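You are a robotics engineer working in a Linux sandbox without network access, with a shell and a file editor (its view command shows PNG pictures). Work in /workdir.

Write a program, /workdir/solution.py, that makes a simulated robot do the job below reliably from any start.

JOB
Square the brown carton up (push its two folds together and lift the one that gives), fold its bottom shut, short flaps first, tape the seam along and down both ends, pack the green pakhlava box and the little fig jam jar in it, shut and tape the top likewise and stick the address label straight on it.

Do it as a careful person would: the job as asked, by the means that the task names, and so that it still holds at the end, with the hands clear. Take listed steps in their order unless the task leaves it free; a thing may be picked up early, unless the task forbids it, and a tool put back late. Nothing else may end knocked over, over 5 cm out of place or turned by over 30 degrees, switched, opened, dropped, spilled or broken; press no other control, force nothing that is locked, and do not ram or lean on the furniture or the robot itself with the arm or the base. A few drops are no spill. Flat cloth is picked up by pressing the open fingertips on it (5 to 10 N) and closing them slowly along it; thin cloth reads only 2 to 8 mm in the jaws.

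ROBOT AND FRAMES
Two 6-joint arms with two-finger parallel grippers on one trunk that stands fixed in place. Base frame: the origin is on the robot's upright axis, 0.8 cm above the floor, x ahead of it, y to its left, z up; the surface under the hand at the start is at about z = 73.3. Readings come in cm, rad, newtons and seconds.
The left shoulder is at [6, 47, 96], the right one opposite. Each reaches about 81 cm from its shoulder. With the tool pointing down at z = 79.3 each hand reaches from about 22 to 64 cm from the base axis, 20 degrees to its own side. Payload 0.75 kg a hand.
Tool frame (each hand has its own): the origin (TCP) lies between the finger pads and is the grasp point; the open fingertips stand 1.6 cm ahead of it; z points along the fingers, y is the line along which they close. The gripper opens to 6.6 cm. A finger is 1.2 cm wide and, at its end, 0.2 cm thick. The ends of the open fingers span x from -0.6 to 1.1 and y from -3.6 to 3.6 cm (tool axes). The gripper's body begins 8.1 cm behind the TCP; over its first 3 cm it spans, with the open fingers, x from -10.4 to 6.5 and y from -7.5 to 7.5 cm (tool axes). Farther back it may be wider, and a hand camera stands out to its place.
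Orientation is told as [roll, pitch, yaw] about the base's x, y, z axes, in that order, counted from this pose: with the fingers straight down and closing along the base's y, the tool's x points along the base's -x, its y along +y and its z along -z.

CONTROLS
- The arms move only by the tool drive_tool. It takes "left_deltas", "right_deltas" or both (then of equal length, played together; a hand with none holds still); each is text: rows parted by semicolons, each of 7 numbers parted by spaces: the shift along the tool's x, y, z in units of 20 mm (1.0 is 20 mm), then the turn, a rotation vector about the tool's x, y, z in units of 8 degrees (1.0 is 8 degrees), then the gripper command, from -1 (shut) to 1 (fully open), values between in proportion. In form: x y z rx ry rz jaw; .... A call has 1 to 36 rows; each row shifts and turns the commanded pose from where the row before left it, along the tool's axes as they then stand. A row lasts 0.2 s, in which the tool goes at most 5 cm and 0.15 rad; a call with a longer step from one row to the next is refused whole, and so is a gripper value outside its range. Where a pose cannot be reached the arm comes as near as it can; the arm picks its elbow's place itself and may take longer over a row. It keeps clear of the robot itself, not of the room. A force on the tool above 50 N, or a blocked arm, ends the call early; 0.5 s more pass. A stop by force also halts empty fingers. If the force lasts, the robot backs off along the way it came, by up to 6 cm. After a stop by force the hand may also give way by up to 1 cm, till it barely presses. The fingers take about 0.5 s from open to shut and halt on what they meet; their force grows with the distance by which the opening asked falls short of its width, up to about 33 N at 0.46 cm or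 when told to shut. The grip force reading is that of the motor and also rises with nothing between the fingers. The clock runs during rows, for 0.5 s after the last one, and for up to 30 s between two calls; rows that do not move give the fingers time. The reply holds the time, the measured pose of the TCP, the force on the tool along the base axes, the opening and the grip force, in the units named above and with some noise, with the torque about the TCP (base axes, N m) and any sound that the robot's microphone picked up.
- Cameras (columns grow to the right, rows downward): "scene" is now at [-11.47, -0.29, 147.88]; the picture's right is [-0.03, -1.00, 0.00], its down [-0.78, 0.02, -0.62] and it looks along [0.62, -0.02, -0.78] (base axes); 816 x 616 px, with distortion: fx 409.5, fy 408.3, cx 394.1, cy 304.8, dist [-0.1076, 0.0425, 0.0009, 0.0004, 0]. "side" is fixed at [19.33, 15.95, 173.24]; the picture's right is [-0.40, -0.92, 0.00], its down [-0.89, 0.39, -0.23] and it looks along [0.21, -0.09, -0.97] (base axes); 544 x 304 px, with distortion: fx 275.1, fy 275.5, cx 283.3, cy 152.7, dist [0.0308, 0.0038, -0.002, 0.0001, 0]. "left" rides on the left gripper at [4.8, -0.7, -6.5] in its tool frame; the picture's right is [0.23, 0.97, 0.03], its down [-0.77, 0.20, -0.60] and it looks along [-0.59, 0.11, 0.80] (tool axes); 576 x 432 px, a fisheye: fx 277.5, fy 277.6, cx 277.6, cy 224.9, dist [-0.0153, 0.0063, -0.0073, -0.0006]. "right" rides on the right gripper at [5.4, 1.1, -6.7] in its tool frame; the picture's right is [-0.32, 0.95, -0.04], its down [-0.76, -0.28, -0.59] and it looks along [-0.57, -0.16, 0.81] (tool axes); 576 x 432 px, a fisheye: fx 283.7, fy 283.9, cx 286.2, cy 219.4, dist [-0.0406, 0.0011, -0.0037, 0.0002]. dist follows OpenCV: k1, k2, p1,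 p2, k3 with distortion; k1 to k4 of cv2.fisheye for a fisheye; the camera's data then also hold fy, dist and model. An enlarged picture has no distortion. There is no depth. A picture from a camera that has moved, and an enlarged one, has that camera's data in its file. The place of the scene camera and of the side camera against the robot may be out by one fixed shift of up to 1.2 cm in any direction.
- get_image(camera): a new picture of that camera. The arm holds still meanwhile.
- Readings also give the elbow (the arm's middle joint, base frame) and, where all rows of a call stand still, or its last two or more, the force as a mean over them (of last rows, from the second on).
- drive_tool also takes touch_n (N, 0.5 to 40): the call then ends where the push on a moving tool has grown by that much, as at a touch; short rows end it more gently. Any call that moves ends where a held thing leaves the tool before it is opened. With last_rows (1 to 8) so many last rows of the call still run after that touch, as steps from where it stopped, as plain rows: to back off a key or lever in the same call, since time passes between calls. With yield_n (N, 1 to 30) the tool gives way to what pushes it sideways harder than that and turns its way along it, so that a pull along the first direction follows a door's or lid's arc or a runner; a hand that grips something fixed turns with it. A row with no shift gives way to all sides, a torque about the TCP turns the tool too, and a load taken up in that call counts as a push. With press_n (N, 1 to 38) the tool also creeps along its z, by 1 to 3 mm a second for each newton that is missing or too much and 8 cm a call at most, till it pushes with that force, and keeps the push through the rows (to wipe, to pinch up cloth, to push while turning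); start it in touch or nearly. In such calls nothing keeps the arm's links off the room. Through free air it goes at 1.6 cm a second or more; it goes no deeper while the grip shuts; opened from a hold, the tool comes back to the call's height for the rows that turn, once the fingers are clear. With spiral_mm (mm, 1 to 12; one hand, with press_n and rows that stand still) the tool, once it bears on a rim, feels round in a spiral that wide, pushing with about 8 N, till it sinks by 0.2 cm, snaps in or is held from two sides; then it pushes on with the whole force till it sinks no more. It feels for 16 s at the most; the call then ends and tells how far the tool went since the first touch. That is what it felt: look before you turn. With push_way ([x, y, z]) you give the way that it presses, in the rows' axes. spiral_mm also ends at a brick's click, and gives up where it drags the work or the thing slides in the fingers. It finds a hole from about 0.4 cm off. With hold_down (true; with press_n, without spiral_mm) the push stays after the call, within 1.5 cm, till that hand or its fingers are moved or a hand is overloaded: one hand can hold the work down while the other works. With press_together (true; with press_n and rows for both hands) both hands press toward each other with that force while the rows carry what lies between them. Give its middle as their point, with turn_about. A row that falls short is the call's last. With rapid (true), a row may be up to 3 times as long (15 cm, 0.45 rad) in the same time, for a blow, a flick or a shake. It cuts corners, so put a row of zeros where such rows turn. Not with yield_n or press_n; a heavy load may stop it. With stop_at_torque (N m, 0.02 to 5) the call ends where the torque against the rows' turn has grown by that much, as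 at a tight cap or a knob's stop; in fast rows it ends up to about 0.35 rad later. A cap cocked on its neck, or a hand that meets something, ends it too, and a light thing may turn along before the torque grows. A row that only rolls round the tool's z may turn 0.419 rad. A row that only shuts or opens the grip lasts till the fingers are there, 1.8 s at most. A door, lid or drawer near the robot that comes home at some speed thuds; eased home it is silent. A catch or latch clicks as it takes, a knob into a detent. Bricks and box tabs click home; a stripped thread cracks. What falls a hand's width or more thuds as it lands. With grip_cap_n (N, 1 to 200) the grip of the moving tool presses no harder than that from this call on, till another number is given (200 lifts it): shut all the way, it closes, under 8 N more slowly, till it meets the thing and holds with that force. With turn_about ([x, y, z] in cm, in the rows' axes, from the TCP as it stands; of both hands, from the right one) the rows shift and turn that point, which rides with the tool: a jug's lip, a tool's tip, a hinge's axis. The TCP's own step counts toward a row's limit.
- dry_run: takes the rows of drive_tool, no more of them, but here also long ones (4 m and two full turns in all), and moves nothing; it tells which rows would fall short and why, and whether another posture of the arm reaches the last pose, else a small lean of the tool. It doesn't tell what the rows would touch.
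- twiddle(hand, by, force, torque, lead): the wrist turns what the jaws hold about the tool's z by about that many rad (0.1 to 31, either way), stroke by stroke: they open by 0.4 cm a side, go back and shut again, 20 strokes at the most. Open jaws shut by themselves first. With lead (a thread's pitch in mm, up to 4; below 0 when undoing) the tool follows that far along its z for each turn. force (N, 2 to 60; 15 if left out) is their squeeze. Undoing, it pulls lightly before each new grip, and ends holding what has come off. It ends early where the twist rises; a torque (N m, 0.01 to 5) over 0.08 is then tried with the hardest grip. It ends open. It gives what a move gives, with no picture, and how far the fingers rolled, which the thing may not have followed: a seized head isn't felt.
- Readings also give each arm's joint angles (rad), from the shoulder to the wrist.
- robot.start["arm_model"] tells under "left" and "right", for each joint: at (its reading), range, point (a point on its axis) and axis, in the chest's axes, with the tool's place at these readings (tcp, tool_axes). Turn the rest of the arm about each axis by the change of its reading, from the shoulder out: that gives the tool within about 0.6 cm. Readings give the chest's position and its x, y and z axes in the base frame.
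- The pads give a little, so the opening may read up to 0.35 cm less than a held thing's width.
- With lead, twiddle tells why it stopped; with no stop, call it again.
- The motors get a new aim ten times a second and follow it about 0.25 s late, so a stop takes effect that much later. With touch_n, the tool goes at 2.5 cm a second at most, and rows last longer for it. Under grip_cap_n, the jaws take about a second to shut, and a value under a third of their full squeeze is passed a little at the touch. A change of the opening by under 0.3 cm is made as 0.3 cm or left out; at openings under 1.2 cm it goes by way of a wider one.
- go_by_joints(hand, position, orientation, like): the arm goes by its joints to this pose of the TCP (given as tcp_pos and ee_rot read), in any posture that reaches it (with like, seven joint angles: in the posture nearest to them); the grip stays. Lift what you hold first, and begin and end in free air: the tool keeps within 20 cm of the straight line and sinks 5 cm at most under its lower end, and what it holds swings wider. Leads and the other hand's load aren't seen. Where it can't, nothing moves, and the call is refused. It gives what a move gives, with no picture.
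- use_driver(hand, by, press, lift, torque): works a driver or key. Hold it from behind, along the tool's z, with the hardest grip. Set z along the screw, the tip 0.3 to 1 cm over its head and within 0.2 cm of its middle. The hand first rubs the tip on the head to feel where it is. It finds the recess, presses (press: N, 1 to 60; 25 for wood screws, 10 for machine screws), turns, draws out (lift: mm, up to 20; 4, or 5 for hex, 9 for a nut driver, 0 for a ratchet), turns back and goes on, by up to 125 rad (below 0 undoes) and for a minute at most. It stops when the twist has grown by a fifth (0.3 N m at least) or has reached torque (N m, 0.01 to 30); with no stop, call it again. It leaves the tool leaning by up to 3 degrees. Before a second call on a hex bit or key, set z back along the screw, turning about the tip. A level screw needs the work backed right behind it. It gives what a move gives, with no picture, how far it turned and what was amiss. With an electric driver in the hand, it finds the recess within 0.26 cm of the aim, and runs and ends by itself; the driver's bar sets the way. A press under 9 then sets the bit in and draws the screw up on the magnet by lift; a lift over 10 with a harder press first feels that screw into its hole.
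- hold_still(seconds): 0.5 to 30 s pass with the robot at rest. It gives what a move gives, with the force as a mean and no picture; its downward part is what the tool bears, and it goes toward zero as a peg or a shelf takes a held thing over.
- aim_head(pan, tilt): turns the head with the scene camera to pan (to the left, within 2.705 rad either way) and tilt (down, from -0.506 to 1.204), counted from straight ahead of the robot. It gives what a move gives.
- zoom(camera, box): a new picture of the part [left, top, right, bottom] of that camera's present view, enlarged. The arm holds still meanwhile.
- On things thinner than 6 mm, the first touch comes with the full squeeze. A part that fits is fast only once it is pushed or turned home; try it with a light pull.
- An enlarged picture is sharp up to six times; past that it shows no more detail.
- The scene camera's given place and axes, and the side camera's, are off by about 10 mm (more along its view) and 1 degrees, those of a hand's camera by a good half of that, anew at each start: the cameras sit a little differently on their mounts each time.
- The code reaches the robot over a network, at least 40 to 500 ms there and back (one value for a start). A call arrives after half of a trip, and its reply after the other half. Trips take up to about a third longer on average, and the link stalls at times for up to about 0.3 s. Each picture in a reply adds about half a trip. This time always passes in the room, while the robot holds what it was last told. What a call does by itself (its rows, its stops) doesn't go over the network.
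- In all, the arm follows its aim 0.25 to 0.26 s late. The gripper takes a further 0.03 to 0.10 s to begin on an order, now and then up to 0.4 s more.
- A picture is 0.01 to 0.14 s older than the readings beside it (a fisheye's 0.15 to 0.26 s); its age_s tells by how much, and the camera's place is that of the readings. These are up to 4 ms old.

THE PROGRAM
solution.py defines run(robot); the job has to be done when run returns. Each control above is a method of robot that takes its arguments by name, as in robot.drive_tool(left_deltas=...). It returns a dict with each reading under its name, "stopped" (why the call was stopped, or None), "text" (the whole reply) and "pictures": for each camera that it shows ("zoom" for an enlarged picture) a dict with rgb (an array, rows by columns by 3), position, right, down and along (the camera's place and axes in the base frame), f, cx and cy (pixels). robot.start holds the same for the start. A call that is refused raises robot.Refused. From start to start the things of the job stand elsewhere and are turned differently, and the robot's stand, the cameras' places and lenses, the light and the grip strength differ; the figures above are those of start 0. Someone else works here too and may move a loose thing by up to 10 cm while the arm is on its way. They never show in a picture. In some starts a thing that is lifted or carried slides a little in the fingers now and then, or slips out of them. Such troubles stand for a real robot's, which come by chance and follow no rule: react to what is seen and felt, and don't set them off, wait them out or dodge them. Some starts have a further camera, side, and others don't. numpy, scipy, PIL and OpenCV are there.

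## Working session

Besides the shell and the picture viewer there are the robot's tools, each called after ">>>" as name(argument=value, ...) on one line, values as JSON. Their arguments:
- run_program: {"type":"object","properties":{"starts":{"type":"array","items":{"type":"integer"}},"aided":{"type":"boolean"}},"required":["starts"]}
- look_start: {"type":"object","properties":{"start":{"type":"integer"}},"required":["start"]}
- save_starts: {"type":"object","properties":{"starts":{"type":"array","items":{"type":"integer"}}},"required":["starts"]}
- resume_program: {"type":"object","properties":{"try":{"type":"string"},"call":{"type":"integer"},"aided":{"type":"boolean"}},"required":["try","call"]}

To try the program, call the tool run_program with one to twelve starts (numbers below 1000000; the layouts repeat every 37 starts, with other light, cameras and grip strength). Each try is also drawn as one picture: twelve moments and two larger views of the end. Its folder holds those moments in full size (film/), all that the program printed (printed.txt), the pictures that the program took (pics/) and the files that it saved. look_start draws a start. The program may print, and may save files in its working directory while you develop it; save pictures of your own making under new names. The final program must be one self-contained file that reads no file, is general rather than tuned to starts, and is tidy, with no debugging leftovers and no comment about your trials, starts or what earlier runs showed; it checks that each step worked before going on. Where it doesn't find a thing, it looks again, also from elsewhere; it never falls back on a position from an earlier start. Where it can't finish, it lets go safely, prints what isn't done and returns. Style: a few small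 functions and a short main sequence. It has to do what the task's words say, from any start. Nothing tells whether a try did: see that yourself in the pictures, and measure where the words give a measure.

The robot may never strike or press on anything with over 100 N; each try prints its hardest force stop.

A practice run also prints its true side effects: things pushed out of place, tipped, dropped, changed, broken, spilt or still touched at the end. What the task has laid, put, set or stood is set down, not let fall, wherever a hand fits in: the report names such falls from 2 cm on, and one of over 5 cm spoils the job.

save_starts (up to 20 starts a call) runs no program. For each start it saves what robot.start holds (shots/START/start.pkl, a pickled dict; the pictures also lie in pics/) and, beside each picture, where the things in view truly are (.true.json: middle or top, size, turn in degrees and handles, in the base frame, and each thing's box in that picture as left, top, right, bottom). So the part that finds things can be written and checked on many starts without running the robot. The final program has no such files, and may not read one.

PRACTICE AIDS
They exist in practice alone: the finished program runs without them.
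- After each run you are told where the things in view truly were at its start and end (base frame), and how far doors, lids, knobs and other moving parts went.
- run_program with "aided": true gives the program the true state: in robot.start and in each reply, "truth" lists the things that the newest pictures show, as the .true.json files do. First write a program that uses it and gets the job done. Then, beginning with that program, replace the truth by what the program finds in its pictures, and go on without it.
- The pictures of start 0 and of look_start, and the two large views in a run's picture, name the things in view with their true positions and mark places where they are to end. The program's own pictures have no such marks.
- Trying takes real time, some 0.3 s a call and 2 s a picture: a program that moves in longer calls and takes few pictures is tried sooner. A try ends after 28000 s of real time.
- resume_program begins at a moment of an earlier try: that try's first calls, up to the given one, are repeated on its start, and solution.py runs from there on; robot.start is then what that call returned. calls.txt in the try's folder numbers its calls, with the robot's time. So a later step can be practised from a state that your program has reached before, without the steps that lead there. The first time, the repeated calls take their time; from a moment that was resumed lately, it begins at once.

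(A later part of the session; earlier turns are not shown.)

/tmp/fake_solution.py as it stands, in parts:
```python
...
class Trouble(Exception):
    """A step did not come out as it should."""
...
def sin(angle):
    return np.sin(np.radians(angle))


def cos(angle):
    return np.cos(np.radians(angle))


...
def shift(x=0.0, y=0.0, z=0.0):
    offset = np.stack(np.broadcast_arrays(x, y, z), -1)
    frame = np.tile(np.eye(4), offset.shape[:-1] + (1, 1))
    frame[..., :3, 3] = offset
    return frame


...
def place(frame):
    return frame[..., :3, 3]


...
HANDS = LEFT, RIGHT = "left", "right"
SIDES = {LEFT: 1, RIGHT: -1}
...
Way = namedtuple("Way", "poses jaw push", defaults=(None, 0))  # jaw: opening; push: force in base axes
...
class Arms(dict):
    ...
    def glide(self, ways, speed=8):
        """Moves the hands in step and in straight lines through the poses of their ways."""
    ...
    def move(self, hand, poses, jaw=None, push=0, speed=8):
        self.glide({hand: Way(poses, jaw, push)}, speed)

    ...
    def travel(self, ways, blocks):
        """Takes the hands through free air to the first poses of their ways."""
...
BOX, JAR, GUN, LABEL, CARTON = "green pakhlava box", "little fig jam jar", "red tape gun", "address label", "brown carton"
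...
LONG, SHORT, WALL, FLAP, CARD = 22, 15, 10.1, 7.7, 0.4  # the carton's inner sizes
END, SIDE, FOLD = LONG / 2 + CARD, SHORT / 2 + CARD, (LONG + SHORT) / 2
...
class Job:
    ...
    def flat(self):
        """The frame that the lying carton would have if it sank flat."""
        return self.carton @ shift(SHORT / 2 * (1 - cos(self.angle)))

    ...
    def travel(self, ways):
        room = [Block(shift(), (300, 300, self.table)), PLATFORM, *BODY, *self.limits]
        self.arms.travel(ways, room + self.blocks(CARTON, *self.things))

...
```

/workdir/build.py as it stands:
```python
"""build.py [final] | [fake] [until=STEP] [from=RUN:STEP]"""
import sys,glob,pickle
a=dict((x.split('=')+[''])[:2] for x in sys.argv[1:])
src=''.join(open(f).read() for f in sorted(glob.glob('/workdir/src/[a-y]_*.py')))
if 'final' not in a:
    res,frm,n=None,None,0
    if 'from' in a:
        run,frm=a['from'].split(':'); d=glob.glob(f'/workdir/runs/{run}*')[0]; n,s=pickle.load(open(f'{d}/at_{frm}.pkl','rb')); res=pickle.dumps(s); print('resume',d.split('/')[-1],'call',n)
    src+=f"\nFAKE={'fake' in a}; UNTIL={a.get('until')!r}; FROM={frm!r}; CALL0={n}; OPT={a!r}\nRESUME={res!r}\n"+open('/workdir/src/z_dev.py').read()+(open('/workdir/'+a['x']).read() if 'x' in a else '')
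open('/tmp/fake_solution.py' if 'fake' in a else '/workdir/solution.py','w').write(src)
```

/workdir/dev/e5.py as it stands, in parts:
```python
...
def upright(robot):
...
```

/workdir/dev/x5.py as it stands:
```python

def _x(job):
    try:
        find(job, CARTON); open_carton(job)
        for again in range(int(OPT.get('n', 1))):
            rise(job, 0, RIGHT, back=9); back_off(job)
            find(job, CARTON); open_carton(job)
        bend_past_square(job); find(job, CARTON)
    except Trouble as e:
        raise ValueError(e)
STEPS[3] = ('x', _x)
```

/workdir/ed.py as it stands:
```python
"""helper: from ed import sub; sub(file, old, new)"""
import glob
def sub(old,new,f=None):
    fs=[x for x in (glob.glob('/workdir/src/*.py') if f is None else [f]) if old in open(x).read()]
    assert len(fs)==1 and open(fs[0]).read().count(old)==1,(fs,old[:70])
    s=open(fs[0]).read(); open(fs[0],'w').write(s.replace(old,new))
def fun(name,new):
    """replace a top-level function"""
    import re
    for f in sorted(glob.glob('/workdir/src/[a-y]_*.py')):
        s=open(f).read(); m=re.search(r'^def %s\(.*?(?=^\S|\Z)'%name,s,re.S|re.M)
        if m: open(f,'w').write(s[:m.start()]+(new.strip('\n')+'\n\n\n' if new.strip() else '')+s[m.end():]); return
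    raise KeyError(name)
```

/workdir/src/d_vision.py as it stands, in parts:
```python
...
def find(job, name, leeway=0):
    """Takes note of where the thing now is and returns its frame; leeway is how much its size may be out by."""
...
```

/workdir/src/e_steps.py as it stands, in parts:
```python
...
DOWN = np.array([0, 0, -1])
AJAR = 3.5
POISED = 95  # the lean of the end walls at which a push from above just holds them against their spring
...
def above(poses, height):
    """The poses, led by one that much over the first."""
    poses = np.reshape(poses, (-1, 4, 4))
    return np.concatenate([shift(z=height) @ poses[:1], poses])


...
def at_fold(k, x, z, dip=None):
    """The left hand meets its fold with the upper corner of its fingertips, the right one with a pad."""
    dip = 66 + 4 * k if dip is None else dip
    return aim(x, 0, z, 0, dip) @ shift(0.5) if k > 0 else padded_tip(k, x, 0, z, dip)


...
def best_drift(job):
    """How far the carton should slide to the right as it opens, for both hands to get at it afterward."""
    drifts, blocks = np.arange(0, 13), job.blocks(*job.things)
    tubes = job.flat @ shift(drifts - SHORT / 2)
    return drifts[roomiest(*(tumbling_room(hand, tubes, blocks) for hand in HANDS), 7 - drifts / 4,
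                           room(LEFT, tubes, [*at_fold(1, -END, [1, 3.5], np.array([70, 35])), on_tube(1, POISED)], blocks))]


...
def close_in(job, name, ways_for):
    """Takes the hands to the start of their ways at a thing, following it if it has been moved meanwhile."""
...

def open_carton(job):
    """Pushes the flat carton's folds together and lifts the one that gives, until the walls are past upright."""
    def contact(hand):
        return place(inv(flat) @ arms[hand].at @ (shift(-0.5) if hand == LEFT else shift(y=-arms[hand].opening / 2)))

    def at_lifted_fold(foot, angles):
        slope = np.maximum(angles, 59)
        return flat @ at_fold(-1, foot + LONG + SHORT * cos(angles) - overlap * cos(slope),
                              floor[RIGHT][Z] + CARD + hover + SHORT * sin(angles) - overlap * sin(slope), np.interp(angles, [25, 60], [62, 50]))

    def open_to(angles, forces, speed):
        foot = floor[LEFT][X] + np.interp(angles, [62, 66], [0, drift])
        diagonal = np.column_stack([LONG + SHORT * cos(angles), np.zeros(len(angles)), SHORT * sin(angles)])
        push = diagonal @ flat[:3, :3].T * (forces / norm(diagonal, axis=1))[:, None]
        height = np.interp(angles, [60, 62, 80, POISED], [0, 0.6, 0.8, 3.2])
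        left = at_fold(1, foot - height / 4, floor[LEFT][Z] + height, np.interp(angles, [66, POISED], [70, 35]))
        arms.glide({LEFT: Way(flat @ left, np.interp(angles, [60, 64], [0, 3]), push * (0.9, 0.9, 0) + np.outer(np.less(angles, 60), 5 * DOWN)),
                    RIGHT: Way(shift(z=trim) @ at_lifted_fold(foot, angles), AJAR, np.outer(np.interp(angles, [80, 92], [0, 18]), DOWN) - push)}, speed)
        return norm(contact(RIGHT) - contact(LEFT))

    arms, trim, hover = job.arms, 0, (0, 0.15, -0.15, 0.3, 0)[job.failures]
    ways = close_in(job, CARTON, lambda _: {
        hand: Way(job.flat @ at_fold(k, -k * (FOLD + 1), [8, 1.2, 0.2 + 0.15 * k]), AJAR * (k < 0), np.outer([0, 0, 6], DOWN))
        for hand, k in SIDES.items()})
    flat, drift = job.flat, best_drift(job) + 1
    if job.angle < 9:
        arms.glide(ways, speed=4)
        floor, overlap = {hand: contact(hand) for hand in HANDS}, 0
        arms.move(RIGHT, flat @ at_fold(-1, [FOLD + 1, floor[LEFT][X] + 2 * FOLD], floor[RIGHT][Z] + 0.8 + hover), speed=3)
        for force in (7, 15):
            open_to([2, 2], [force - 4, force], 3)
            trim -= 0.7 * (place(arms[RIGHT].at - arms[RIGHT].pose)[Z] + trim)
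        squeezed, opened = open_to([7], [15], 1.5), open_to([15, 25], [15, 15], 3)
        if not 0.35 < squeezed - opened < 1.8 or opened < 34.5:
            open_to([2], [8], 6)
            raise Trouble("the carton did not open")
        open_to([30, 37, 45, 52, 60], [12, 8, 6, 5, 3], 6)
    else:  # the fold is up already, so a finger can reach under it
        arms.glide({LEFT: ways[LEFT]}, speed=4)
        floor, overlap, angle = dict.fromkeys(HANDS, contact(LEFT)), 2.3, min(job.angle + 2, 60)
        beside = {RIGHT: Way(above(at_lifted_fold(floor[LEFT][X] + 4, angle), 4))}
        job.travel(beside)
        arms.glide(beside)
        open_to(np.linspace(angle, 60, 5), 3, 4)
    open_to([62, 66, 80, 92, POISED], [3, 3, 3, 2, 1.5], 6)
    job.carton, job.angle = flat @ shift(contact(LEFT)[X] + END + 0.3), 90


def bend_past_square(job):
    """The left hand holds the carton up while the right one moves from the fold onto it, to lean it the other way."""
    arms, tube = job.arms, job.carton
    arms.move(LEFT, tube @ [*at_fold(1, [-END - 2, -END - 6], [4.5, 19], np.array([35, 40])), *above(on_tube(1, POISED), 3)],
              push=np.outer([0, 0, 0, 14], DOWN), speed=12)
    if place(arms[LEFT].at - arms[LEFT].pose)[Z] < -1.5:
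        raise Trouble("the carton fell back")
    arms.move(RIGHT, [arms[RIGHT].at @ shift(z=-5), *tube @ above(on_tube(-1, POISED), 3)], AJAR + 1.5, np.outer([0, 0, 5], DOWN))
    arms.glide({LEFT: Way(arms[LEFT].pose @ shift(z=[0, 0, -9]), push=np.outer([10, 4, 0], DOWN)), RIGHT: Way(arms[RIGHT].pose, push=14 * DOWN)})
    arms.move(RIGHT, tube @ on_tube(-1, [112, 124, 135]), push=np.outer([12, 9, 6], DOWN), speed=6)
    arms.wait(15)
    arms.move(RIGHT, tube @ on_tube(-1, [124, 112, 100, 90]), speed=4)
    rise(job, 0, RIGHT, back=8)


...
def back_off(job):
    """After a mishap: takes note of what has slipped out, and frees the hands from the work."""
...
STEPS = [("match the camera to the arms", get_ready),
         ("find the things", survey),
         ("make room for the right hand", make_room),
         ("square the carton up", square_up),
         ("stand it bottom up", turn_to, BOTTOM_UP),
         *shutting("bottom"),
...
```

```bash
cd /workdir && cut -c1-150 runs/099_start44/log.txt | sed -n 27,110p | grep -v "rise\|travel"
```

```text
  . 86 open_to:1072 l e=-0.1,-0.0,-0.2 r1 F=6,-4,-5 w2.8 r e=0.2,-0.1,-0.2 r1 F=-4,-2,19 w3.3
    chord 24.56
      87 1.7,1.4,0.0/0 wl=94 wr=94
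      89 5.5,1.0,0.0/0 wl=35 wr=35
RETRY None
      91 5.5,1.0,0.0/0 wl=35 wr=35
      93 5.5,1.0,0.0/0 wl=35 wr=35
  94 SEE carton s q1.42 41.6,-18.0,73.3/-82 d 5.5,0.2,0.0/0 v 33 err -0.7,-0.2/-0.1 wl=35 wr=35
  95 SEE carton s q1.43 41.6,-18.0,73.3/-82 d -0.0,-0.0,0.0/0 v 33 err -0.8,-0.2/0.1 wl=35 wr=35
      97 -0.1,0.8,0.0/-0 wl=35 wr=35
  98 SEE carton s q1.40 41.5,-18.0,73.3/-82 d -0.1,-0.1,0.0/0 v 33 err -0.8,-0.1/0.5 wl=35 wr=35
  rooms best_drift 2 3.5,2.6,6.5,5.2
  . 99 open_carton:1094 l e=-0.4,0.2,-0.1 r1 F=-7,9,18 w0.0
      100 0.0,0.8,0.0/-0 wl=35 wr=35
      102 0.0,0.8,0.0/-0 wl=35 wr=35
  . 103 open_carton:1098 r e=-0.0,-0.0,0.2 r0 F=1,-0,4 w3.5
      104 0.0,0.8,0.0/-0 wl=35 wr=35
  . 105 open_to:1072 l e=-0.2,-0.1,0.1 r0 F=-2,3,2 w0.0 r e=0.1,-0.5,-0.0 r0 F=2,-5,-3 w3.3
    chord 30.92
      106 -3.6,0.8,0.0/-0 wl=60 wr=60
  . 107 open_to:1072 l e=0.2,0.6,-1.0 r2 F=9,-5,-11 w3.0 r e=0.4,-0.6,-0.0 r1 F=-6,-7,24 w4.0
    chord 25.36
      108 -6.1,0.5,0.0/2 dz0.9 tilt 6 wl=93 wr=93
  . 109 bend_past_square:1107 l e=-1.0,1.0,-3.2 r4 F=2,-1,3 w3.0
      110 0.9,-0.5,0.0/-0 wl=36 wr=36
FAILED square ValueError(Trouble('the carton fell back')) [('attempt', 1466), ('_x', 1666)]
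```

```bash
cd /workdir && cat > /tmp/e.py <<'EOF'
from ed import *
sub("np.interp(angles, [60, 62, 80, POISED], [0, 0.6, 0.8, 3.2])", "np.interp(angles, [60, 62], [0, 2])")
sub("foot - height / 4, floor[LEFT][Z] + height, np.interp(angles, [66, POISED], [70, 35])", "foot + height * (cos(angles) - 0.22), floor[LEFT][Z] + height, np.interp(angles, [66, POISED], [70, 42])")
sub("at_fold(1, -END, [1, 3.5], np.array([70, 35]))", "at_fold(1, -END, 2, np.array([70, 42]))")
sub("at_fold(1, [-END - 2, -END - 6], [4.5, 19], np.array([35, 40]))", "at_fold(1, [-END - 2, -END - 5.5], [3, 19], 42)")
sub("contact(LEFT)), 2.3, min", "contact(LEFT)), 2, min")
EOF
PYTHONPATH=. python3 /tmp/e.py; python3 build.py from=092_start44:square until=t1 trace=square x=dev/x5.py n=1
```

```text
resume 092_start44 call 65
```

>>> resume_program(try="092_start44", call=65, aided=true)

```text
start 44: the program ran to its end; ended at 219 s after 46 calls; force stops 0; side effects: pc carton right is still touched; pc carton left is still touched; picture: runs/100_start44/film.png
truly, at the start (base frame, cm): brown carton middle [40.5, -2.8, 73.3], turned -82.0 degrees; green pakhlava box middle [43.0, 35.0, 74.8], turned -2.0 degrees; brown carton inside top [36.1, -3.4, 81.0], turned -82.0 degrees; little fig jam jar middle [39.4, 21.6, 75.8], turned -87.0 degrees; address label middle [59.7, 35.5, 80.6], turned -117.0 degrees; brown carton left bottom flap middle [31.6, -0.4, 74.0], turned to 0.0 degrees (shut 90.0, open 0.0); brown carton front bottom flap middle [31.7, -3.9, 73.3], turned to 0.0 degrees (shut 90.0, open 0.0); label feeder middle [62.0, 34.3, 76.9], turned -117.0 degrees; brown carton left wall middle [40.0, 0.7, 74.0], turned to 2.0 degrees (shut 90.0, open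 0.0); brown carton back bottom flap middle [33.7, -18.8, 74.2], turned to 0.0 degrees (shut 90.0, open 0.0); brown carton left top flap middle [48.5, 1.9, 74.0], turned to 0.0 degrees (shut 90.0, open 0.0); brown carton back wall middle [42.5, -17.6, 74.2], turned to 178.0 degrees (shut 90.0, open 0.0); brown carton front top flap middle [49.3, -1.6, 73.3], turned to 0.0 degrees (shut 90.0, open 0.0); brown carton back top flap middle [51.3, -16.4, 74.2], turned to 0.0 degrees (shut 90.0, open 0.0)
truly, at the end (base frame, cm): brown carton middle [40.7, -8.5, 73.7], turned -81.0 degrees; green pakhlava box middle [43.0, 35.0, 74.8], turned -2.0 degrees; brown carton inside top [36.3, -9.0, 81.4], turned -81.0 degrees; little fig jam jar middle [39.4, 21.6, 75.8], turned -87.0 degrees; address label middle [59.7, 35.5, 80.6], turned -117.0 degrees; brown carton left wall middle [39.5, -1.0, 80.2], turned to 59.7 degrees (shut 90.0, open 0.0); brown carton right wall middle [43.2, -23.0, 80.8], turned to 59.7 degrees (shut 90.0, open 0.0); brown carton left top flap middle [47.9, 0.4, 80.2], turned to 0.0 degrees (shut 90.0, open 0.0); brown carton left bottom flap middle [31.1, -2.4, 80.2], turned to 0.0 degrees (shut 90.0, open 0.0); brown carton back wall middle [41.9, -15.5, 87.3], turned to 120.3 degrees (shut 90.0, open 0.0); brown carton right top flap middle [51.5, -21.6, 80.8], turned to -0.0 degrees (shut 90.0, open 0.0); brown carton right bottom flap middle [34.8, -24.4, 80.8], turned to -0.0 degrees (shut 90.0, open 0.0); brown carton back top flap middle [50.7, -14.1, 87.3], turned to 0.1 degrees (shut 90.0, open 0.0); brown carton back bottom flap middle [33.1, -17.0, 87.3], turned to 0.1 degrees (shut 90.0, open 0.0); brown carton front top flap middle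 [49.5, -7.1, 73.7], turned to 0.1 degrees (shut 90.0, open 0.0); brown carton front bottom flap middle [32.0, -10.0, 73.7], turned to 0.0 degrees (shut 90.0, open 0.0)
truly, parts that move: brown carton left bottom flap turns from 90 (shut) to 0 (open) degrees: 0 at the start, 0 to 0 on the way, 0 at the end; brown carton front bottom flap turns from 90 (shut) to 0 (open) degrees: 0 at the start, 0 to 0 on the way, 0 at the end; brown carton left wall turns from 90 (shut) to 0 (open) degrees: 2 at the start, 2 to 94.3 on the way, 59.7 at the end; brown carton back bottom flap turns from 90 (shut) to 0 (open) degrees: 0 at the start, 0 to 0.1 on the way, 0.1 at the end; brown carton left top flap turns from 90 (shut) to 0 (open) degrees: 0 at the start, 0 to 0 on the way, 0 at the end; brown carton back wall turns from 90 (shut) to 0 (open) degrees: 178 at the start, 85.7 to 178 on the way, 120.3 at the end; brown carton front top flap turns from 90 (shut) to 0 (open) degrees: 0 at the start, 0 to 0.1 on the way, 0.1 at the end; brown carton back top flap turns from 90 (shut) to 0 (open) degrees: 0 at the start, 0 to 0.1 on the way, 0.1 at the end
```

```bash
cd /workdir && cut -c1-150 runs/100_start44/log.txt | sed -n 27,110p | grep -v "rise\|travel" | uniq -f2
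```

```text
  . 86 open_to:1072 l e=-0.1,0.2,-0.5 r0 F=4,-2,-2 w3.0 r e=0.1,-0.0,-0.2 r0 F=-5,-3,20 w3.2
    chord 25.24
      87 2.6,1.0,0.0/2 wl=94 wr=94
      89 8.5,1.1,0.0/1 wl=36 wr=36
RETRY None
      91 8.5,1.1,0.0/1 wl=36 wr=36
  94 SEE carton s q1.35 42.4,-22.0,73.3/-81 d 8.7,0.4,0.0/1 v 33 err -0.7,-0.3/-0.5 wl=36 wr=36
  95 SEE carton s q1.35 42.3,-22.0,73.3/-82 d -0.0,-0.0,0.0/-0 v 34 err -0.7,-0.2/-0.5 wl=36 wr=36
      97 -0.1,0.7,0.0/1 wl=36 wr=36
  98 SEE carton s q1.27 42.3,-22.0,73.3/-81 d -0.0,-0.0,0.0/0 v 33 err -0.7,-0.2/-0.4 wl=36 wr=36
  rooms best_drift 0 3.5,1.5,7.0,3.8
  . 99 open_carton:1094 l e=-0.2,0.1,0.0 r0 F=-2,4,15 w0.0
      100 -0.1,0.7,0.0/0 wl=36 wr=36
  . 103 open_carton:1098 r e=-0.0,0.1,0.1 r0 F=2,-0,3 w3.5
      104 -0.1,0.7,0.0/0 wl=36 wr=36
  . 105 open_to:1072 l e=-0.2,-0.2,0.0 r0 F=-1,2,-1 w0.0 r e=-0.1,0.3,-0.1 r1 F=2,-1,-5 w3.5
    chord 30.37
      106 -3.9,0.7,0.0/0 wl=65 wr=65
  . 107 open_to:1072 l e=-0.1,0.1,-0.2 r0 F=7,-4,-5 w3.0 r e=0.5,-0.7,-0.5 r2 F=-4,-4,11 w3.6
    chord 24.99
      108 -6.8,1.0,0.0/-1 wl=91 wr=91
  . 109 bend_past_square:1107 l e=0.0,0.0,0.0 r0 F=1,-1,-0 w3.0 stopped in row 4 (right hand): the held thing left the tool; the commanded pose is now
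      110 -3.5,0.4,0.0/0 dz0.2 tilt 2 wl=59 wr=59
FAILED square ValueError(Trouble('stopped in row 4 (right hand): the held thing left the tool; the commanded pose is now the measured one')) [('attemp
```

```bash
cd /workdir && cat > /tmp/e.py <<'EOF'
from ed import *
sub("""[3, 3, 3, 2, 1.5], 6)
""", """[3, 3, 3, 2, 1.5], 6)
    lag = sum(k * place(arms[hand].pose - arms[hand].at) @ flat[:3, X] for hand, k in SIDES.items())
    open_to([POISED + 4 * np.clip(lag, -0.5, 1.2)], 1.5, 3)
""")
EOF
PYTHONPATH=. python3 /tmp/e.py; python3 build.py from=092_start44:square until=t1 trace=square x=dev/x5.py n=1
```

```text
resume 092_start44 call 65
```

>>> resume_program(try="092_start44", call=65, aided=true)

```text
start 44: the program ran to its end; ended at 220 s after 50 calls; force stops 0; side effects: pc carton right is still touched; pc carton back is still touched; pc carton left is still touched; picture: runs/101_start44/film.png
truly, at the start (base frame, cm): brown carton middle [40.5, -2.8, 73.3], turned -82.0 degrees; green pakhlava box middle [43.0, 35.0, 74.8], turned -2.0 degrees; brown carton inside top [36.1, -3.4, 81.0], turned -82.0 degrees; little fig jam jar middle [39.4, 21.6, 75.8], turned -87.0 degrees; address label middle [59.7, 35.5, 80.6], turned -117.0 degrees; brown carton left bottom flap middle [31.6, -0.4, 74.0], turned to 0.0 degrees (shut 90.0, open 0.0); brown carton front bottom flap middle [31.7, -3.9, 73.3], turned to 0.0 degrees (shut 90.0, open 0.0); label feeder middle [62.0, 34.3, 76.9], turned -117.0 degrees; brown carton left wall middle [40.0, 0.7, 74.0], turned to 2.0 degrees (shut 90.0, open 0.0); brown carton back bottom flap middle [33.7, -18.8, 74.2], turned to 0.0 degrees (shut 90.0, open 0.0); brown carton left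 top flap middle [48.5, 1.9, 74.0], turned to 0.0 degrees (shut 90.0, open 0.0); brown carton back wall middle [42.5, -17.6, 74.2], turned to 178.0 degrees (shut 90.0, open 0.0); brown carton front top flap middle [49.3, -1.6, 73.3], turned to 0.0 degrees (shut 90.0, open 0.0); brown carton back top flap middle [51.3, -16.4, 74.2], turned to 0.0 degrees (shut 90.0, open 0.0)
truly, at the end (base frame, cm): brown carton middle [43.8, -17.0, 73.3], turned -75.0 degrees; green pakhlava box middle [43.0, 35.0, 74.8], turned -2.0 degrees; brown carton inside top [39.5, -18.1, 81.0], turned -75.0 degrees; little fig jam jar middle [39.4, 21.6, 75.8], turned -87.0 degrees; address label middle [59.7, 35.5, 80.6], turned -117.0 degrees; brown carton left wall middle [40.9, -5.6, 81.0], turned to 94.5 degrees (shut 90.0, open 0.0); brown carton right wall middle [46.5, -27.2, 81.0], turned to 94.5 degrees (shut 90.0, open 0.0); brown carton left bottom flap middle [32.7, -7.7, 81.0], turned to 0.0 degrees (shut 90.0, open 0.0); brown carton left top flap middle [49.1, -3.4, 81.0], turned to 0.0 degrees (shut 90.0, open 0.0); brown carton back wall middle [43.5, -15.8, 88.6], turned to 85.5 degrees (shut 90.0, open 0.0); brown carton right top flap middle [54.7, -25.1, 81.0], turned to -0.0 degrees (shut 90.0, open 0.0); brown carton right bottom flap middle [38.3, -29.3, 81.0], turned to -0.0 degrees (shut 90.0, open 0.0); brown carton back top flap middle [52.1, -13.6, 88.6], turned to 0.0 degrees (shut 90.0, open 0.0); brown carton back bottom flap middle [34.9, -18.0, 88.6], turned to 0.0 degrees (shut 90.0, open 0.0); brown carton front bottom flap middle [35.2, -19.2, 73.4], turned to 1.1 degrees (shut 90.0, open 0.0); brown carton front top flap middle [52.4, -14.7, 73.3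], turned to 0.6 degrees (shut 90.0, open 0.0)
truly, parts that move: brown carton left bottom flap turns from 90 (shut) to 0 (open) degrees: 0 at the start, 0 to 0 on the way, 0 at the end; brown carton front bottom flap turns from 90 (shut) to 0 (open) degrees: 0 at the start, 0 to 1.1 on the way, 1.1 at the end; brown carton left wall turns from 90 (shut) to 0 (open) degrees: 2 at the start, 2 to 98.4 on the way, 94.5 at the end; brown carton back bottom flap turns from 90 (shut) to 0 (open) degrees: 0 at the start, 0 to 0 on the way, 0 at the end; brown carton left top flap turns from 90 (shut) to 0 (open) degrees: 0 at the start, 0 to 0 on the way, 0 at the end; brown carton back wall turns from 90 (shut) to 0 (open) degrees: 178 at the start, 81.6 to 178 on the way, 85.5 at the end; brown carton front top flap turns from 90 (shut) to 0 (open) degrees: 0 at the start, 0 to 0.6 on the way, 0.6 at the end; brown carton back top flap turns from 90 (shut) to 0 (open) degrees: 0 at the start, 0 to 0 on the way, 0 at the end
```

```bash
cd /workdir && cut -c1-150 runs/101_start44/log.txt | sed -n 27,110p | grep -v "rise\|travel" | uniq -f2
```

```text
  . 86 open_to:1072 l e=-0.3,-0.0,-0.4 r1 F=3,-3,-1 w3.0 r e=0.2,0.0,-0.2 r0 F=-5,-3,20 w3.2
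    chord 25.07
      87 1.9,0.6,0.0/2 dz0.7 tilt 4 wl=98 wr=98
  . 88 open_to:1072 l e=-0.3,-0.0,-0.4 r1 F=4,-4,-2 w3.0 r e=0.1,0.0,-0.2 r0 F=-4,-3,19 w3.2
    chord 25.02
      89 1.9,0.6,0.0/2 dz0.7 tilt 4 wl=98 wr=98
      91 10.2,3.2,0.0/7 wl=41 wr=41
RETRY None
      93 10.2,3.2,0.0/7 wl=41 wr=41
  96 SEE carton s q1.51 44.8,-23.6,73.3/-75 d 10.3,2.6,0.0/7 v 38 err -0.6,-0.2/-0.0 wl=41 wr=41
  97 SEE carton s q1.48 44.8,-23.6,73.3/-75 d 0.0,0.0,0.0/-0 v 38 err -0.6,-0.2/-0.2 wl=41 wr=41
      99 -0.1,0.6,0.0/0 wl=41 wr=41
  100 SEE carton s q1.31 44.8,-23.5,73.3/-75 d -0.1,-0.0,0.0/0 v 38 err -0.6,-0.2/-0.0 wl=41 wr=41
  rooms best_drift 0 3.9,-1.6,7.0,1.6
  . 101 open_carton:1094 l e=-0.2,0.2,-0.0 r1 F=-8,11,14 w0.0
      102 -0.0,0.6,0.0/0 wl=41 wr=41
  . 105 open_carton:1098 r e=0.2,0.2,0.1 r0 F=3,0,3 w3.5
      106 -0.0,0.6,0.0/0 wl=41 wr=41
  . 107 open_to:1072 l e=-0.1,-0.3,0.1 r0 F=10,-12,-6 w0.0 r e=-0.1,0.3,-0.1 r0 F=10,-1,-4 w3.5
    chord 30.25
      108 -3.5,0.6,0.0/0 wl=65 wr=65
  . 109 open_to:1072 l e=0.1,0.2,-0.2 r0 F=6,-5,-7 w3.0 r e=0.4,-0.7,-0.5 r2 F=8,-1,12 w3.6
    chord 25.04
      110 -6.5,0.7,0.0/0 wl=91 wr=91
  . 111 open_to:1072 l e=0.1,0.1,-0.3 r1 F=7,-7,-8 w3.0 r e=0.2,-0.4,-0.5 r2 F=9,1,12 w3.5
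    chord 24.11
      112 -7.2,0.6,0.0/0 wl=96 wr=96
  . 113 bend_past_square:1109 l e=0.0,0.0,0.0 r0 F=0,-0,0 w3.0 stopped in row 1 (right hand): the held thing left the tool; the commanded pose is now 
      114 -0.9,0.8,0.0/0 wl=94 wr=94
FAILED square ValueError(Trouble('stopped in row 1 (right hand): the held thing left the tool; the commanded pose is now the measured one')) [('attemp
```

```bash
cd /workdir && grep -H "left the tool" runs/0[789]*/log.txt runs/1*/log.txt | sed -E 's/ [lr] e=.* stopped in/ /' | cut -c1-150; grep -h RETRY runs/08[7-9]*/log.txt runs/09[0-2]*/log.txt | sort | uniq -c
```

```text
runs/073_start19/log.txt:  . 46 rise:717  row 5 (right hand): the held thing left the tool; the commanded pose is now the measured one
runs/073_start19/log.txt:RETRY stopped in row 5 (right hand): the held thing left the tool; the commanded pose is now the measured one
runs/077_start19/log.txt:  . 208 travel:388  row 16 (right hand): the held thing left the tool; the commanded pose is now the measured one
runs/077_start19/log.txt:RETRY stopped in row 16 (right hand): the held thing left the tool; the commanded pose is now the measured one
runs/088_start19/log.txt:  . 324 rise:963  row 5 (left hand): the held thing left the tool; the commanded pose is now the measured one
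runs/088_start19/log.txt:RETRY stopped in row 5 (left hand): the held thing left the tool; the commanded pose is now the measured one
runs/092_start41/log.txt:  . 342 set_down:1244  row 8 (right hand): the held thing left the tool; the commanded pose is now the measured one
runs/092_start41/log.txt:RETRY stopped in row 8 (right hand): the held thing left the tool; the commanded pose is now the measured one
runs/092_start47/log.txt:  . 172 travel:395  row 36 (right hand): the held thing left the tool; the commanded pose is now the measured one
runs/092_start47/log.txt:RETRY stopped in row 36 (right hand): the held thing left the tool; the commanded pose is now the measured one
runs/098_start44/log.txt:  . 109 rise:974  row 3 (right hand): the held thing left the tool; the commanded pose is now the measured one
runs/098_start44/log.txt:FAILED square ValueError(Trouble('stopped in row 3 (right hand): the held thing left the tool; the commanded pose is now the 
runs/100_start44/log.txt:  . 109 bend_past_square:1107  row 4 (right hand): the held thing left the tool; the commanded pose is now the measured one
runs/100_start44/log.txt:FAILED square ValueError(Trouble('stopped in row 4 (right hand): the held thing left the tool; the commanded pose is now the 
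runs/101_start44/log.txt:  . 113 bend_past_square:1109  row 1 (right hand): the held thing left the tool; the commanded pose is now the measured one
runs/101_start44/log.txt:FAILED square ValueError(Trouble('stopped in row 1 (right hand): the held thing left the tool; the commanded pose is now the 
      2 RETRY a pose was out of reach
      1 RETRY stopped in row 36 (right hand): the held thing left the tool; the commanded pose is now the measured one
      1 RETRY stopped in row 5 (left hand): the held thing left the tool; the commanded pose is now the measured one
      1 RETRY stopped in row 8 (right hand): the held thing left the tool; the commanded pose is now the measured one
      1 RETRY the carton did not open
      5 RETRY the carton did not stay square
      5 RETRY the label is askew
      1 RETRY the red tape gun is not to be seen
      4 RETRY the tape does not cover the seam
      8 RETRY the tape does not run down both ends
      1 RETRY the tape tore on the way
```

```bash
cd /workdir && cat > /tmp/e.py <<'EOF'
from ed import *
sub("""    open_to([POISED + 4 * np.clip(lag, -0.5, 1.2)], 1.5, 3)
""", """    caught_up = shift(*-np.clip(lag, -0.5, 1.2) * flat[:3, X]) @ arms[RIGHT].pose
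    arms.move(RIGHT, caught_up @ shift(y=-overlap / 2), AJAR + overlap, arms[RIGHT].push, 3)
""")
sub("np.interp(angles, [60, 62], [0, 2])", "np.interp(angles, [60, 62, POISED], [0, 0.7, 1.5])")
sub("foot + height * (cos(angles) - 0.22)", "foot - 0.4 * height")
sub("at_fold(1, -END, 2, np.array([70, 42]))", "at_fold(1, -END, 1.5, np.array([70, 42]))")
sub("[3, 19], 42)", "[2, 19], 42)")
EOF
PYTHONPATH=. python3 /tmp/e.py; python3 build.py from=092_start44:square until=t1 trace=square x=dev/x5.py n=1
```

```text
resume 092_start44 call 65
```

>>> resume_program(try="092_start44", call=65, aided=true)

```text
start 44: the program ran to its end; ended at 225 s after 50 calls; force stops 0; side effects: pc carton back is still touched; picture: runs/102_start44/film.png
truly, at the start (base frame, cm): brown carton middle [40.5, -2.8, 73.3], turned -82.0 degrees; green pakhlava box middle [43.0, 35.0, 74.8], turned -2.0 degrees; brown carton inside top [36.1, -3.4, 81.0], turned -82.0 degrees; little fig jam jar middle [39.4, 21.6, 75.8], turned -87.0 degrees; address label middle [59.7, 35.5, 80.6], turned -117.0 degrees; brown carton left bottom flap middle [31.6, -0.4, 74.0], turned to 0.0 degrees (shut 90.0, open 0.0); brown carton front bottom flap middle [31.7, -3.9, 73.3], turned to 0.0 degrees (shut 90.0, open 0.0); label feeder middle [62.0, 34.3, 76.9], turned -117.0 degrees; brown carton left wall middle [40.0, 0.7, 74.0], turned to 2.0 degrees (shut 90.0, open 0.0); brown carton back bottom flap middle [33.7, -18.8, 74.2], turned to 0.0 degrees (shut 90.0, open 0.0); brown carton left top flap middle [48.5, 1.9, 74.0], turned to 0.0 degrees (shut 90.0, open 0.0); brown carton back wall middle [42.5, -17.6, 74.2], turned to 178.0 degrees (shut 90.0, open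 0.0); brown carton front top flap middle [49.3, -1.6, 73.3], turned to 0.0 degrees (shut 90.0, open 0.0); brown carton back top flap middle [51.3, -16.4, 74.2], turned to 0.0 degrees (shut 90.0, open 0.0)
truly, at the end (base frame, cm): brown carton middle [41.5, -18.9, 73.3], turned -81.0 degrees; green pakhlava box middle [43.0, 35.0, 74.8], turned -2.0 degrees; brown carton inside top [37.1, -19.6, 81.0], turned -81.0 degrees; little fig jam jar middle [39.4, 21.6, 75.8], turned -87.0 degrees; address label middle [59.7, 35.5, 80.6], turned -117.0 degrees; brown carton back wall middle [40.3, -10.4, 85.9], turned to 54.9 degrees (shut 90.0, open 0.0); brown carton right wall middle [42.6, -25.7, 79.7], turned to 125.1 degrees (shut 90.0, open 0.0); brown carton left wall middle [39.2, -3.6, 79.5], turned to 125.1 degrees (shut 90.0, open 0.0); brown carton back bottom flap middle [31.5, -11.7, 85.9], turned to 0.1 degrees (shut 90.0, open 0.0); brown carton right top flap middle [51.0, -24.4, 79.7], turned to -0.0 degrees (shut 90.0, open 0.0); brown carton back top flap middle [49.0, -9.1, 85.9], turned to 0.1 degrees (shut 90.0, open 0.0); brown carton right bottom flap middle [34.2, -27.0, 79.7], turned to -0.0 degrees (shut 90.0, open 0.0); brown carton left bottom flap middle [30.8, -4.9, 79.5], turned to 0.0 degrees (shut 90.0, open 0.0); brown carton left top flap middle [47.6, -2.4, 79.5], turned to 0.0 degrees (shut 90.0, open 0.0); brown carton front top flap middle [50.3, -17.6, 73.3], turned to 0.1 degrees (shut 90.0, open 0.0); brown carton front bottom flap middle [32.8, -20.3, 73.3], turned to 0.1 degrees (shut 90.0, open 0.0)
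truly, parts that move: brown carton left bottom flap turns from 90 (shut) to 0 (open) degrees: 0 at the start, 0 to 0 on the way, 0 at the end; brown carton front bottom flap turns from 90 (shut) to 0 (open) degrees: 0 at the start, 0 to 0.1 on the way, 0.1 at the end; brown carton left wall turns from 90 (shut) to 0 (open) degrees: 2 at the start, 2 to 125.1 on the way, 125.1 at the end; brown carton back bottom flap turns from 90 (shut) to 0 (open) degrees: 0 at the start, 0 to 0.1 on the way, 0.1 at the end; brown carton left top flap turns from 90 (shut) to 0 (open) degrees: 0 at the start, 0 to 0 on the way, 0 at the end; brown carton back wall turns from 90 (shut) to 0 (open) degrees: 178 at the start, 54.9 to 178 on the way, 54.9 at the end; brown carton front top flap turns from 90 (shut) to 0 (open) degrees: 0 at the start, 0 to 0.1 on the way, 0.1 at the end; brown carton back top flap turns from 90 (shut) to 0 (open) degrees: 0 at the start, 0 to 0.1 on the way, 0.1 at the end
```

```bash
cd /workdir && cut -c1-150 runs/102_start44/log.txt | sed -n 27,110p | grep -v "rise\|travel" | uniq -f2
```

```text
  . 86 open_to:1072 l e=-0.1,0.0,-0.2 r0 F=2,-0,1 w2.9 r e=0.1,0.0,-0.2 r0 F=-5,-3,20 w3.2
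    chord 25.24
      87 1.1,0.8,0.0/1 dz0.4 tilt 3 wl=97 wr=97
  . 88 open_carton:1103 r e=0.1,-0.0,-0.2 r0 F=-5,-3,19 w3.2
      89 1.1,0.8,0.0/1 dz0.4 tilt 3 wl=97 wr=97
      91 6.1,0.7,0.0/0 wl=40 wr=40
RETRY None
      93 6.1,0.7,0.0/0 wl=40 wr=40
  96 SEE carton s q1.33 41.1,-18.7,73.3/-82 d 6.1,-0.4,0.0/0 v 40 err -1.0,-0.1/0.2 wl=40 wr=40
  97 SEE carton s q1.34 41.3,-18.7,73.3/-82 d 0.0,0.2,0.0/0 v 39 err -0.8,-0.1/0.3 wl=40 wr=40
      99 -0.0,0.9,0.0/-0 wl=40 wr=40
  100 SEE carton s q1.28 41.3,-18.7,73.3/-81 d -0.1,-0.1,0.0/0 v 39 err -0.9,-0.1/0.5 wl=40 wr=40
  rooms best_drift 1 3.6,2.7,6.8,5.6
  . 101 open_carton:1094 l e=-0.3,0.1,-0.0 r1 F=-6,7,14 w0.0
      102 0.1,0.9,0.0/-1 wl=40 wr=40
  . 105 open_carton:1098 r e=0.1,0.0,0.3 r0 F=1,-0,4 w3.5
      106 0.1,0.9,0.0/-1 wl=40 wr=40
  . 107 open_to:1072 l e=-0.1,-0.2,0.1 r0 F=2,-1,-3 w0.0 r e=-0.2,0.2,-0.1 r1 F=0,0,-6 w3.5
    chord 30.37
      108 -3.5,0.9,0.0/-1 wl=65 wr=65
  . 109 open_to:1072 l e=0.4,0.6,-0.3 r1 F=3,2,1 w3.0 r e=0.6,-1.3,-0.5 r2 F=-6,-10,19 w3.5
    chord 26.21
      110 -5.4,1.3,0.0/-1 wl=86 wr=86
  . 111 open_carton:1103 r e=-0.1,0.1,-0.7 r1 F=3,0,14 w5.7
      112 -6.4,0.6,0.0/0 wl=99 wr=99
  . 113 bend_past_square:1110 l e=-1.1,0.7,-2.6 r4 F=0,-2,6 w3.0
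      114 1.1,0.2,0.0/0 wl=125 wr=125
FAILED square ValueError(Trouble('the carton fell back')) [('attempt', 1469), ('_x', 1669)]
```

```bash
cd /workdir && cat > /tmp/e.py <<'EOF'
from ed import *
sub("""    if place(arms[LEFT].at - arms[LEFT].pose)[Z] < -1.5:
        raise Trouble("the carton fell back")
""", "")
EOF
PYTHONPATH=. python3 /tmp/e.py; python3 build.py from=092_start44:square until=t1 trace=square x=dev/x5.py n=1
```

```text
resume 092_start44 call 65
```

>>> resume_program(try="092_start44", call=65, aided=true)

```text
start 44: the program ran to its end; ended at 224 s after 50 calls; force stops 0; side effects: pc carton back is still touched; pc carton left is still touched; picture: runs/103_start44/film.png
truly, at the start (base frame, cm): brown carton middle [40.5, -2.8, 73.3], turned -82.0 degrees; green pakhlava box middle [43.0, 35.0, 74.8], turned -2.0 degrees; brown carton inside top [36.1, -3.4, 81.0], turned -82.0 degrees; little fig jam jar middle [39.4, 21.6, 75.8], turned -87.0 degrees; address label middle [59.7, 35.5, 80.6], turned -117.0 degrees; brown carton left bottom flap middle [31.6, -0.4, 74.0], turned to 0.0 degrees (shut 90.0, open 0.0); brown carton front bottom flap middle [31.7, -3.9, 73.3], turned to 0.0 degrees (shut 90.0, open 0.0); label feeder middle [62.0, 34.3, 76.9], turned -117.0 degrees; brown carton left wall middle [40.0, 0.7, 74.0], turned to 2.0 degrees (shut 90.0, open 0.0); brown carton back bottom flap middle [33.7, -18.8, 74.2], turned to 0.0 degrees (shut 90.0, open 0.0); brown carton left top flap middle [48.5, 1.9, 74.0], turned to 0.0 degrees (shut 90.0, open 0.0); brown carton back wall middle [42.5, -17.6, 74.2], turned to 178.0 degrees (shut 90.0, open 0.0); brown carton front top flap middle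 [49.3, -1.6, 73.3], turned to 0.0 degrees (shut 90.0, open 0.0); brown carton back top flap middle [51.3, -16.4, 74.2], turned to 0.0 degrees (shut 90.0, open 0.0)
truly, at the end (base frame, cm): brown carton middle [44.9, -14.4, 73.3], turned -79.0 degrees; green pakhlava box middle [43.0, 35.0, 74.8], turned -2.0 degrees; brown carton inside top [40.6, -15.3, 81.0], turned -79.0 degrees; little fig jam jar middle [39.4, 21.6, 75.8], turned -87.0 degrees; address label middle [59.7, 35.5, 80.6], turned -117.0 degrees; brown carton left wall middle [43.1, -5.3, 80.8], turned to 75.0 degrees (shut 90.0, open 0.0); brown carton right wall middle [47.5, -27.2, 80.7], turned to 75.0 degrees (shut 90.0, open 0.0); brown carton left top flap middle [51.4, -3.6, 80.8], turned to 0.0 degrees (shut 90.0, open 0.0); brown carton left bottom flap middle [34.8, -7.0, 80.8], turned to 0.0 degrees (shut 90.0, open 0.0); brown carton back wall middle [45.7, -18.2, 88.2], turned to 105.0 degrees (shut 90.0, open 0.0); brown carton right top flap middle [55.9, -25.6, 80.7], turned to -0.0 degrees (shut 90.0, open 0.0); brown carton right bottom flap middle [39.2, -28.9, 80.7], turned to -0.0 degrees (shut 90.0, open 0.0); brown carton back top flap middle [54.4, -16.4, 88.2], turned to 0.0 degrees (shut 90.0, open 0.0); brown carton back bottom flap middle [37.0, -19.9, 88.2], turned to 0.0 degrees (shut 90.0, open 0.0); brown carton front top flap middle [53.6, -12.6, 73.3], turned to 0.4 degrees (shut 90.0, open 0.0); brown carton front bottom flap middle [36.2, -16.2, 73.4], turned to 1.0 degrees (shut 90.0, open 0.0)
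truly, parts that move: brown carton left bottom flap turns from 90 (shut) to 0 (open) degrees: 0 at the start, 0 to 0 on the way, 0 at the end; brown carton front bottom flap turns from 90 (shut) to 0 (open) degrees: 0 at the start, 0 to 1.1 on the way, 1 at the end; brown carton left wall turns from 90 (shut) to 0 (open) degrees: 2 at the start, 2 to 97.6 on the way, 75 at the end; brown carton back bottom flap turns from 90 (shut) to 0 (open) degrees: 0 at the start, 0 to 0 on the way, 0 at the end; brown carton left top flap turns from 90 (shut) to 0 (open) degrees: 0 at the start, 0 to 0 on the way, 0 at the end; brown carton back wall turns from 90 (shut) to 0 (open) degrees: 178 at the start, 82.4 to 178 on the way, 105 at the end; brown carton front top flap turns from 90 (shut) to 0 (open) degrees: 0 at the start, 0 to 0.4 on the way, 0.4 at the end; brown carton back top flap turns from 90 (shut) to 0 (open) degrees: 0 at the start, 0 to 0 on the way, 0 at the end
```

```bash
cd /workdir && cut -c1-150 runs/103_start44/log.txt | sed -n 27,110p | grep -v "rise\|travel" | uniq -f2
```

```text
  . 86 open_to:1072 l e=0.0,0.1,-0.3 r1 F=2,-2,-0 w3.0 r e=0.2,-0.0,-0.3 r1 F=-4,-2,18 w3.3
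    chord 25.42
      87 2.0,1.0,0.0/1 dz0.4 tilt 3 wl=96 wr=96
  . 88 open_carton:1103 r e=0.3,0.0,-0.2 r1 F=-5,-3,19 w3.3
      89 1.9,0.9,0.0/1 dz0.4 tilt 3 wl=97 wr=97
      91 11.5,4.4,0.0/4 wl=40 wr=40
RETRY None
      93 11.5,4.4,0.0/4 wl=40 wr=40
  96 SEE carton s q1.55 46.1,-24.7,73.3/-78 d 11.7,3.8,0.0/4 v 37 err -0.5,-0.3/-0.1 wl=40 wr=40
  97 SEE carton s q1.55 46.2,-24.7,73.3/-78 d 0.0,0.0,0.0/0 v 37 err -0.5,-0.3/-0.1 wl=40 wr=40
      99 -0.2,0.6,0.0/0 wl=40 wr=40
  100 SEE carton s q1.42 46.1,-24.7,73.3/-78 d -0.0,-0.0,0.0/0 v 37 err -0.6,-0.3/-0.0 wl=40 wr=40
  rooms best_drift 0 3.6,-2.5,7.0,-2.1
  . 101 open_carton:1094 l e=-0.3,0.3,0.0 r1 F=2,-1,16 w0.0
      102 -0.1,0.6,0.0/0 wl=40 wr=40
  . 105 open_carton:1098 r e=0.1,0.2,0.3 r0 F=1,-1,3 w3.5
      106 -0.1,0.6,0.0/0 wl=40 wr=40
  . 107 open_to:1072 l e=-0.2,-0.2,-0.1 r0 F=-5,8,2 w0.0 r e=-0.2,0.4,-0.2 r1 F=11,-1,-3 w3.5
    chord 30.29
      108 -3.9,0.5,0.0/0 wl=65 wr=65
  . 109 open_to:1072 l e=0.6,0.7,-0.4 r1 F=8,-4,-8 w3.0 r e=0.5,-1.9,-0.7 r2 F=6,-6,12 w3.5
    chord 26.71
      110 -6.4,0.9,0.0/-1 wl=83 wr=83
  . 111 open_carton:1103 r e=-0.1,-0.2,-0.6 r1 F=-4,-5,19 w5.8
      112 -7.1,0.6,0.0/0 wl=90 wr=90
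  . 113 bend_past_square:1110 l e=0.0,0.0,0.0 r0 F=-1,1,2 w3.0 stopped in row 3 (right hand): the held thing left the tool; the commanded pose is now 
      114 -1.6,0.9,0.0/-1 wl=75 wr=75
FAILED square ValueError(Trouble('stopped in row 3 (right hand): the held thing left the tool; the commanded pose is now the measured one')) [('attemp
```

```bash
cd /workdir && cat > /tmp/e.py <<'EOF'
from ed import *
fun("open_carton", '''
def open_carton(job):
    """Pushes the flat carton's folds together and lifts the one that gives, until the walls are past upright."""
    def contact(hand):
        return place(inv(flat) @ arms[hand].at @ (shift(-0.5) if hand == LEFT else shift(y=-arms[hand].opening / 2)))

    def at_lifted_fold(foot, angles, dip):
        return flat @ at_fold(-1, foot + LONG + SHORT * cos(angles), floor[RIGHT][Z] + CARD + hover + trim + SHORT * sin(angles), dip)

    def open_to(angles, forces, speed):
        foot = floor[LEFT][X] + np.interp(angles, [62, 66], [0, drift])
        diagonal = np.column_stack([LONG + SHORT * cos(angles), np.zeros(len(angles)), SHORT * sin(angles)])
        push = diagonal @ flat[:3, :3].T * (forces / norm(diagonal, axis=1))[:, None]
        height = np.interp(angles, [60, 62, 80, POISED], [0, 0.6, 0.8, 3.2])
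        left = flat @ at_fold(1, foot - height / 4, floor[LEFT][Z] + height, np.interp(angles, [66, POISED], [70, 36]))
        right = at_lifted_fold(foot, angles, np.interp(angles, [25, 60], [62, 50]))
        arms.glide({LEFT: Way(left, np.interp(angles, [60, 64], [0, 3]), push * (0.9, 0.9, 0) + np.outer(np.less(angles, 60), 5 * DOWN)),
                    RIGHT: Way(right, AJAR, np.outer(np.interp(angles, [80, 92], [0, 18]), DOWN) - push)}, speed)
        return norm(contact(RIGHT) - contact(LEFT))

    arms, trim, hover = job.arms, 0, (0, 0.15, -0.15, 0.3, 0)[job.failures]
    ways = close_in(job, CARTON, lambda _: {
        hand: Way(job.flat @ at_fold(k, -k * (FOLD + 1), [8, 1.2, 0.2 + 0.15 * k]), AJAR * (k < 0), np.outer([0, 0, 6], DOWN))
        for hand, k in SIDES.items()})
    flat, drift = job.flat, best_drift(job) + 1
    if job.angle < 9:
        arms.glide(ways, speed=4)
        floor, angle = {hand: contact(hand) for hand in HANDS}, 30
        arms.move(RIGHT, flat @ at_fold(-1, [FOLD + 1, floor[LEFT][X] + 2 * FOLD], floor[RIGHT][Z] + 0.8 + hover), speed=3)
        for force in (7, 15):
            open_to([2, 2], [force - 4, force], 3)
            trim -= 0.7 * (place(arms[RIGHT].at - arms[RIGHT].pose)[Z] + trim)
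        squeezed, opened = open_to([7], [15], 1.5), open_to([15, 25], [15, 15], 3)
        if not 0.35 < squeezed - opened < 1.8 or opened < 34.5:
            open_to([2], [8], 6)
            raise Trouble("the carton did not open")
    else:  # the fold is up already: one finger presses it down to where the other meets it
        arms.glide({LEFT: ways[LEFT]}, speed=4)
        floor, angle = {LEFT: contact(LEFT), RIGHT: contact(LEFT) + 0.3 * DOWN}, min(0.85 * job.angle, 58)
        onto_fold = {RIGHT: Way(above(at_lifted_fold(floor[LEFT][X] + np.array([2.7, -0.6]), angle, 84), 4))}
        job.travel(onto_fold)
        arms.glide(onto_fold, speed=4)
    angles = np.linspace(angle, 60, 5)
    open_to(angles, np.interp(angles, [25, 37, 60], [15, 8, 3]), 6)
    open_to([62, 66, 80, 92, POISED], [3, 3, 3, 2, 1.5], 6)
    lag = sum(k * place(arms[hand].pose - arms[hand].at) @ flat[:3, X] for hand, k in SIDES.items())
    open_to([POISED + 4 * np.clip(lag, -0.5, 1.2)], 1.5, 3)
    job.carton, job.angle = flat @ shift(contact(LEFT)[X] + END + 0.3), 90
''')
sub("at_fold(1, -END, 1.5, np.array([70, 42]))", "at_fold(1, -END, [1, 3.5], np.array([70, 36]))")
sub("at_fold(1, [-END - 2, -END - 5.5], [2, 19], 42)", "at_fold(1, [-END - 2, -END - 6], [4.5, 19], 38)")
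EOF
PYTHONPATH=. python3 /tmp/e.py
cat > dev/x5.py <<'EOF'

def _x(job):
    try:
        find(job, CARTON); open_carton(job)
        for again in range(int(OPT.get('n', 1))):
            job.arms.move(RIGHT, job.carton @ at_fold(-1, 11 + 15 * cos(np.array([80, 65, 50, 50])) + [0, 0, 0, 5], .5 + 15 * sin(np.array([80, 65, 50, 50])), 50), speed=5); back_off(job)
            find(job, CARTON); open_carton(job)
        bend_past_square(job); find(job, CARTON)
    except Trouble as e:
        raise ValueError(e)
STEPS[3] = ('x', _x)
EOF
python3 build.py from=092_start44:square until=t1 trace=square x=dev/x5.py n=2
```

```text
resume 092_start44 call 65
```

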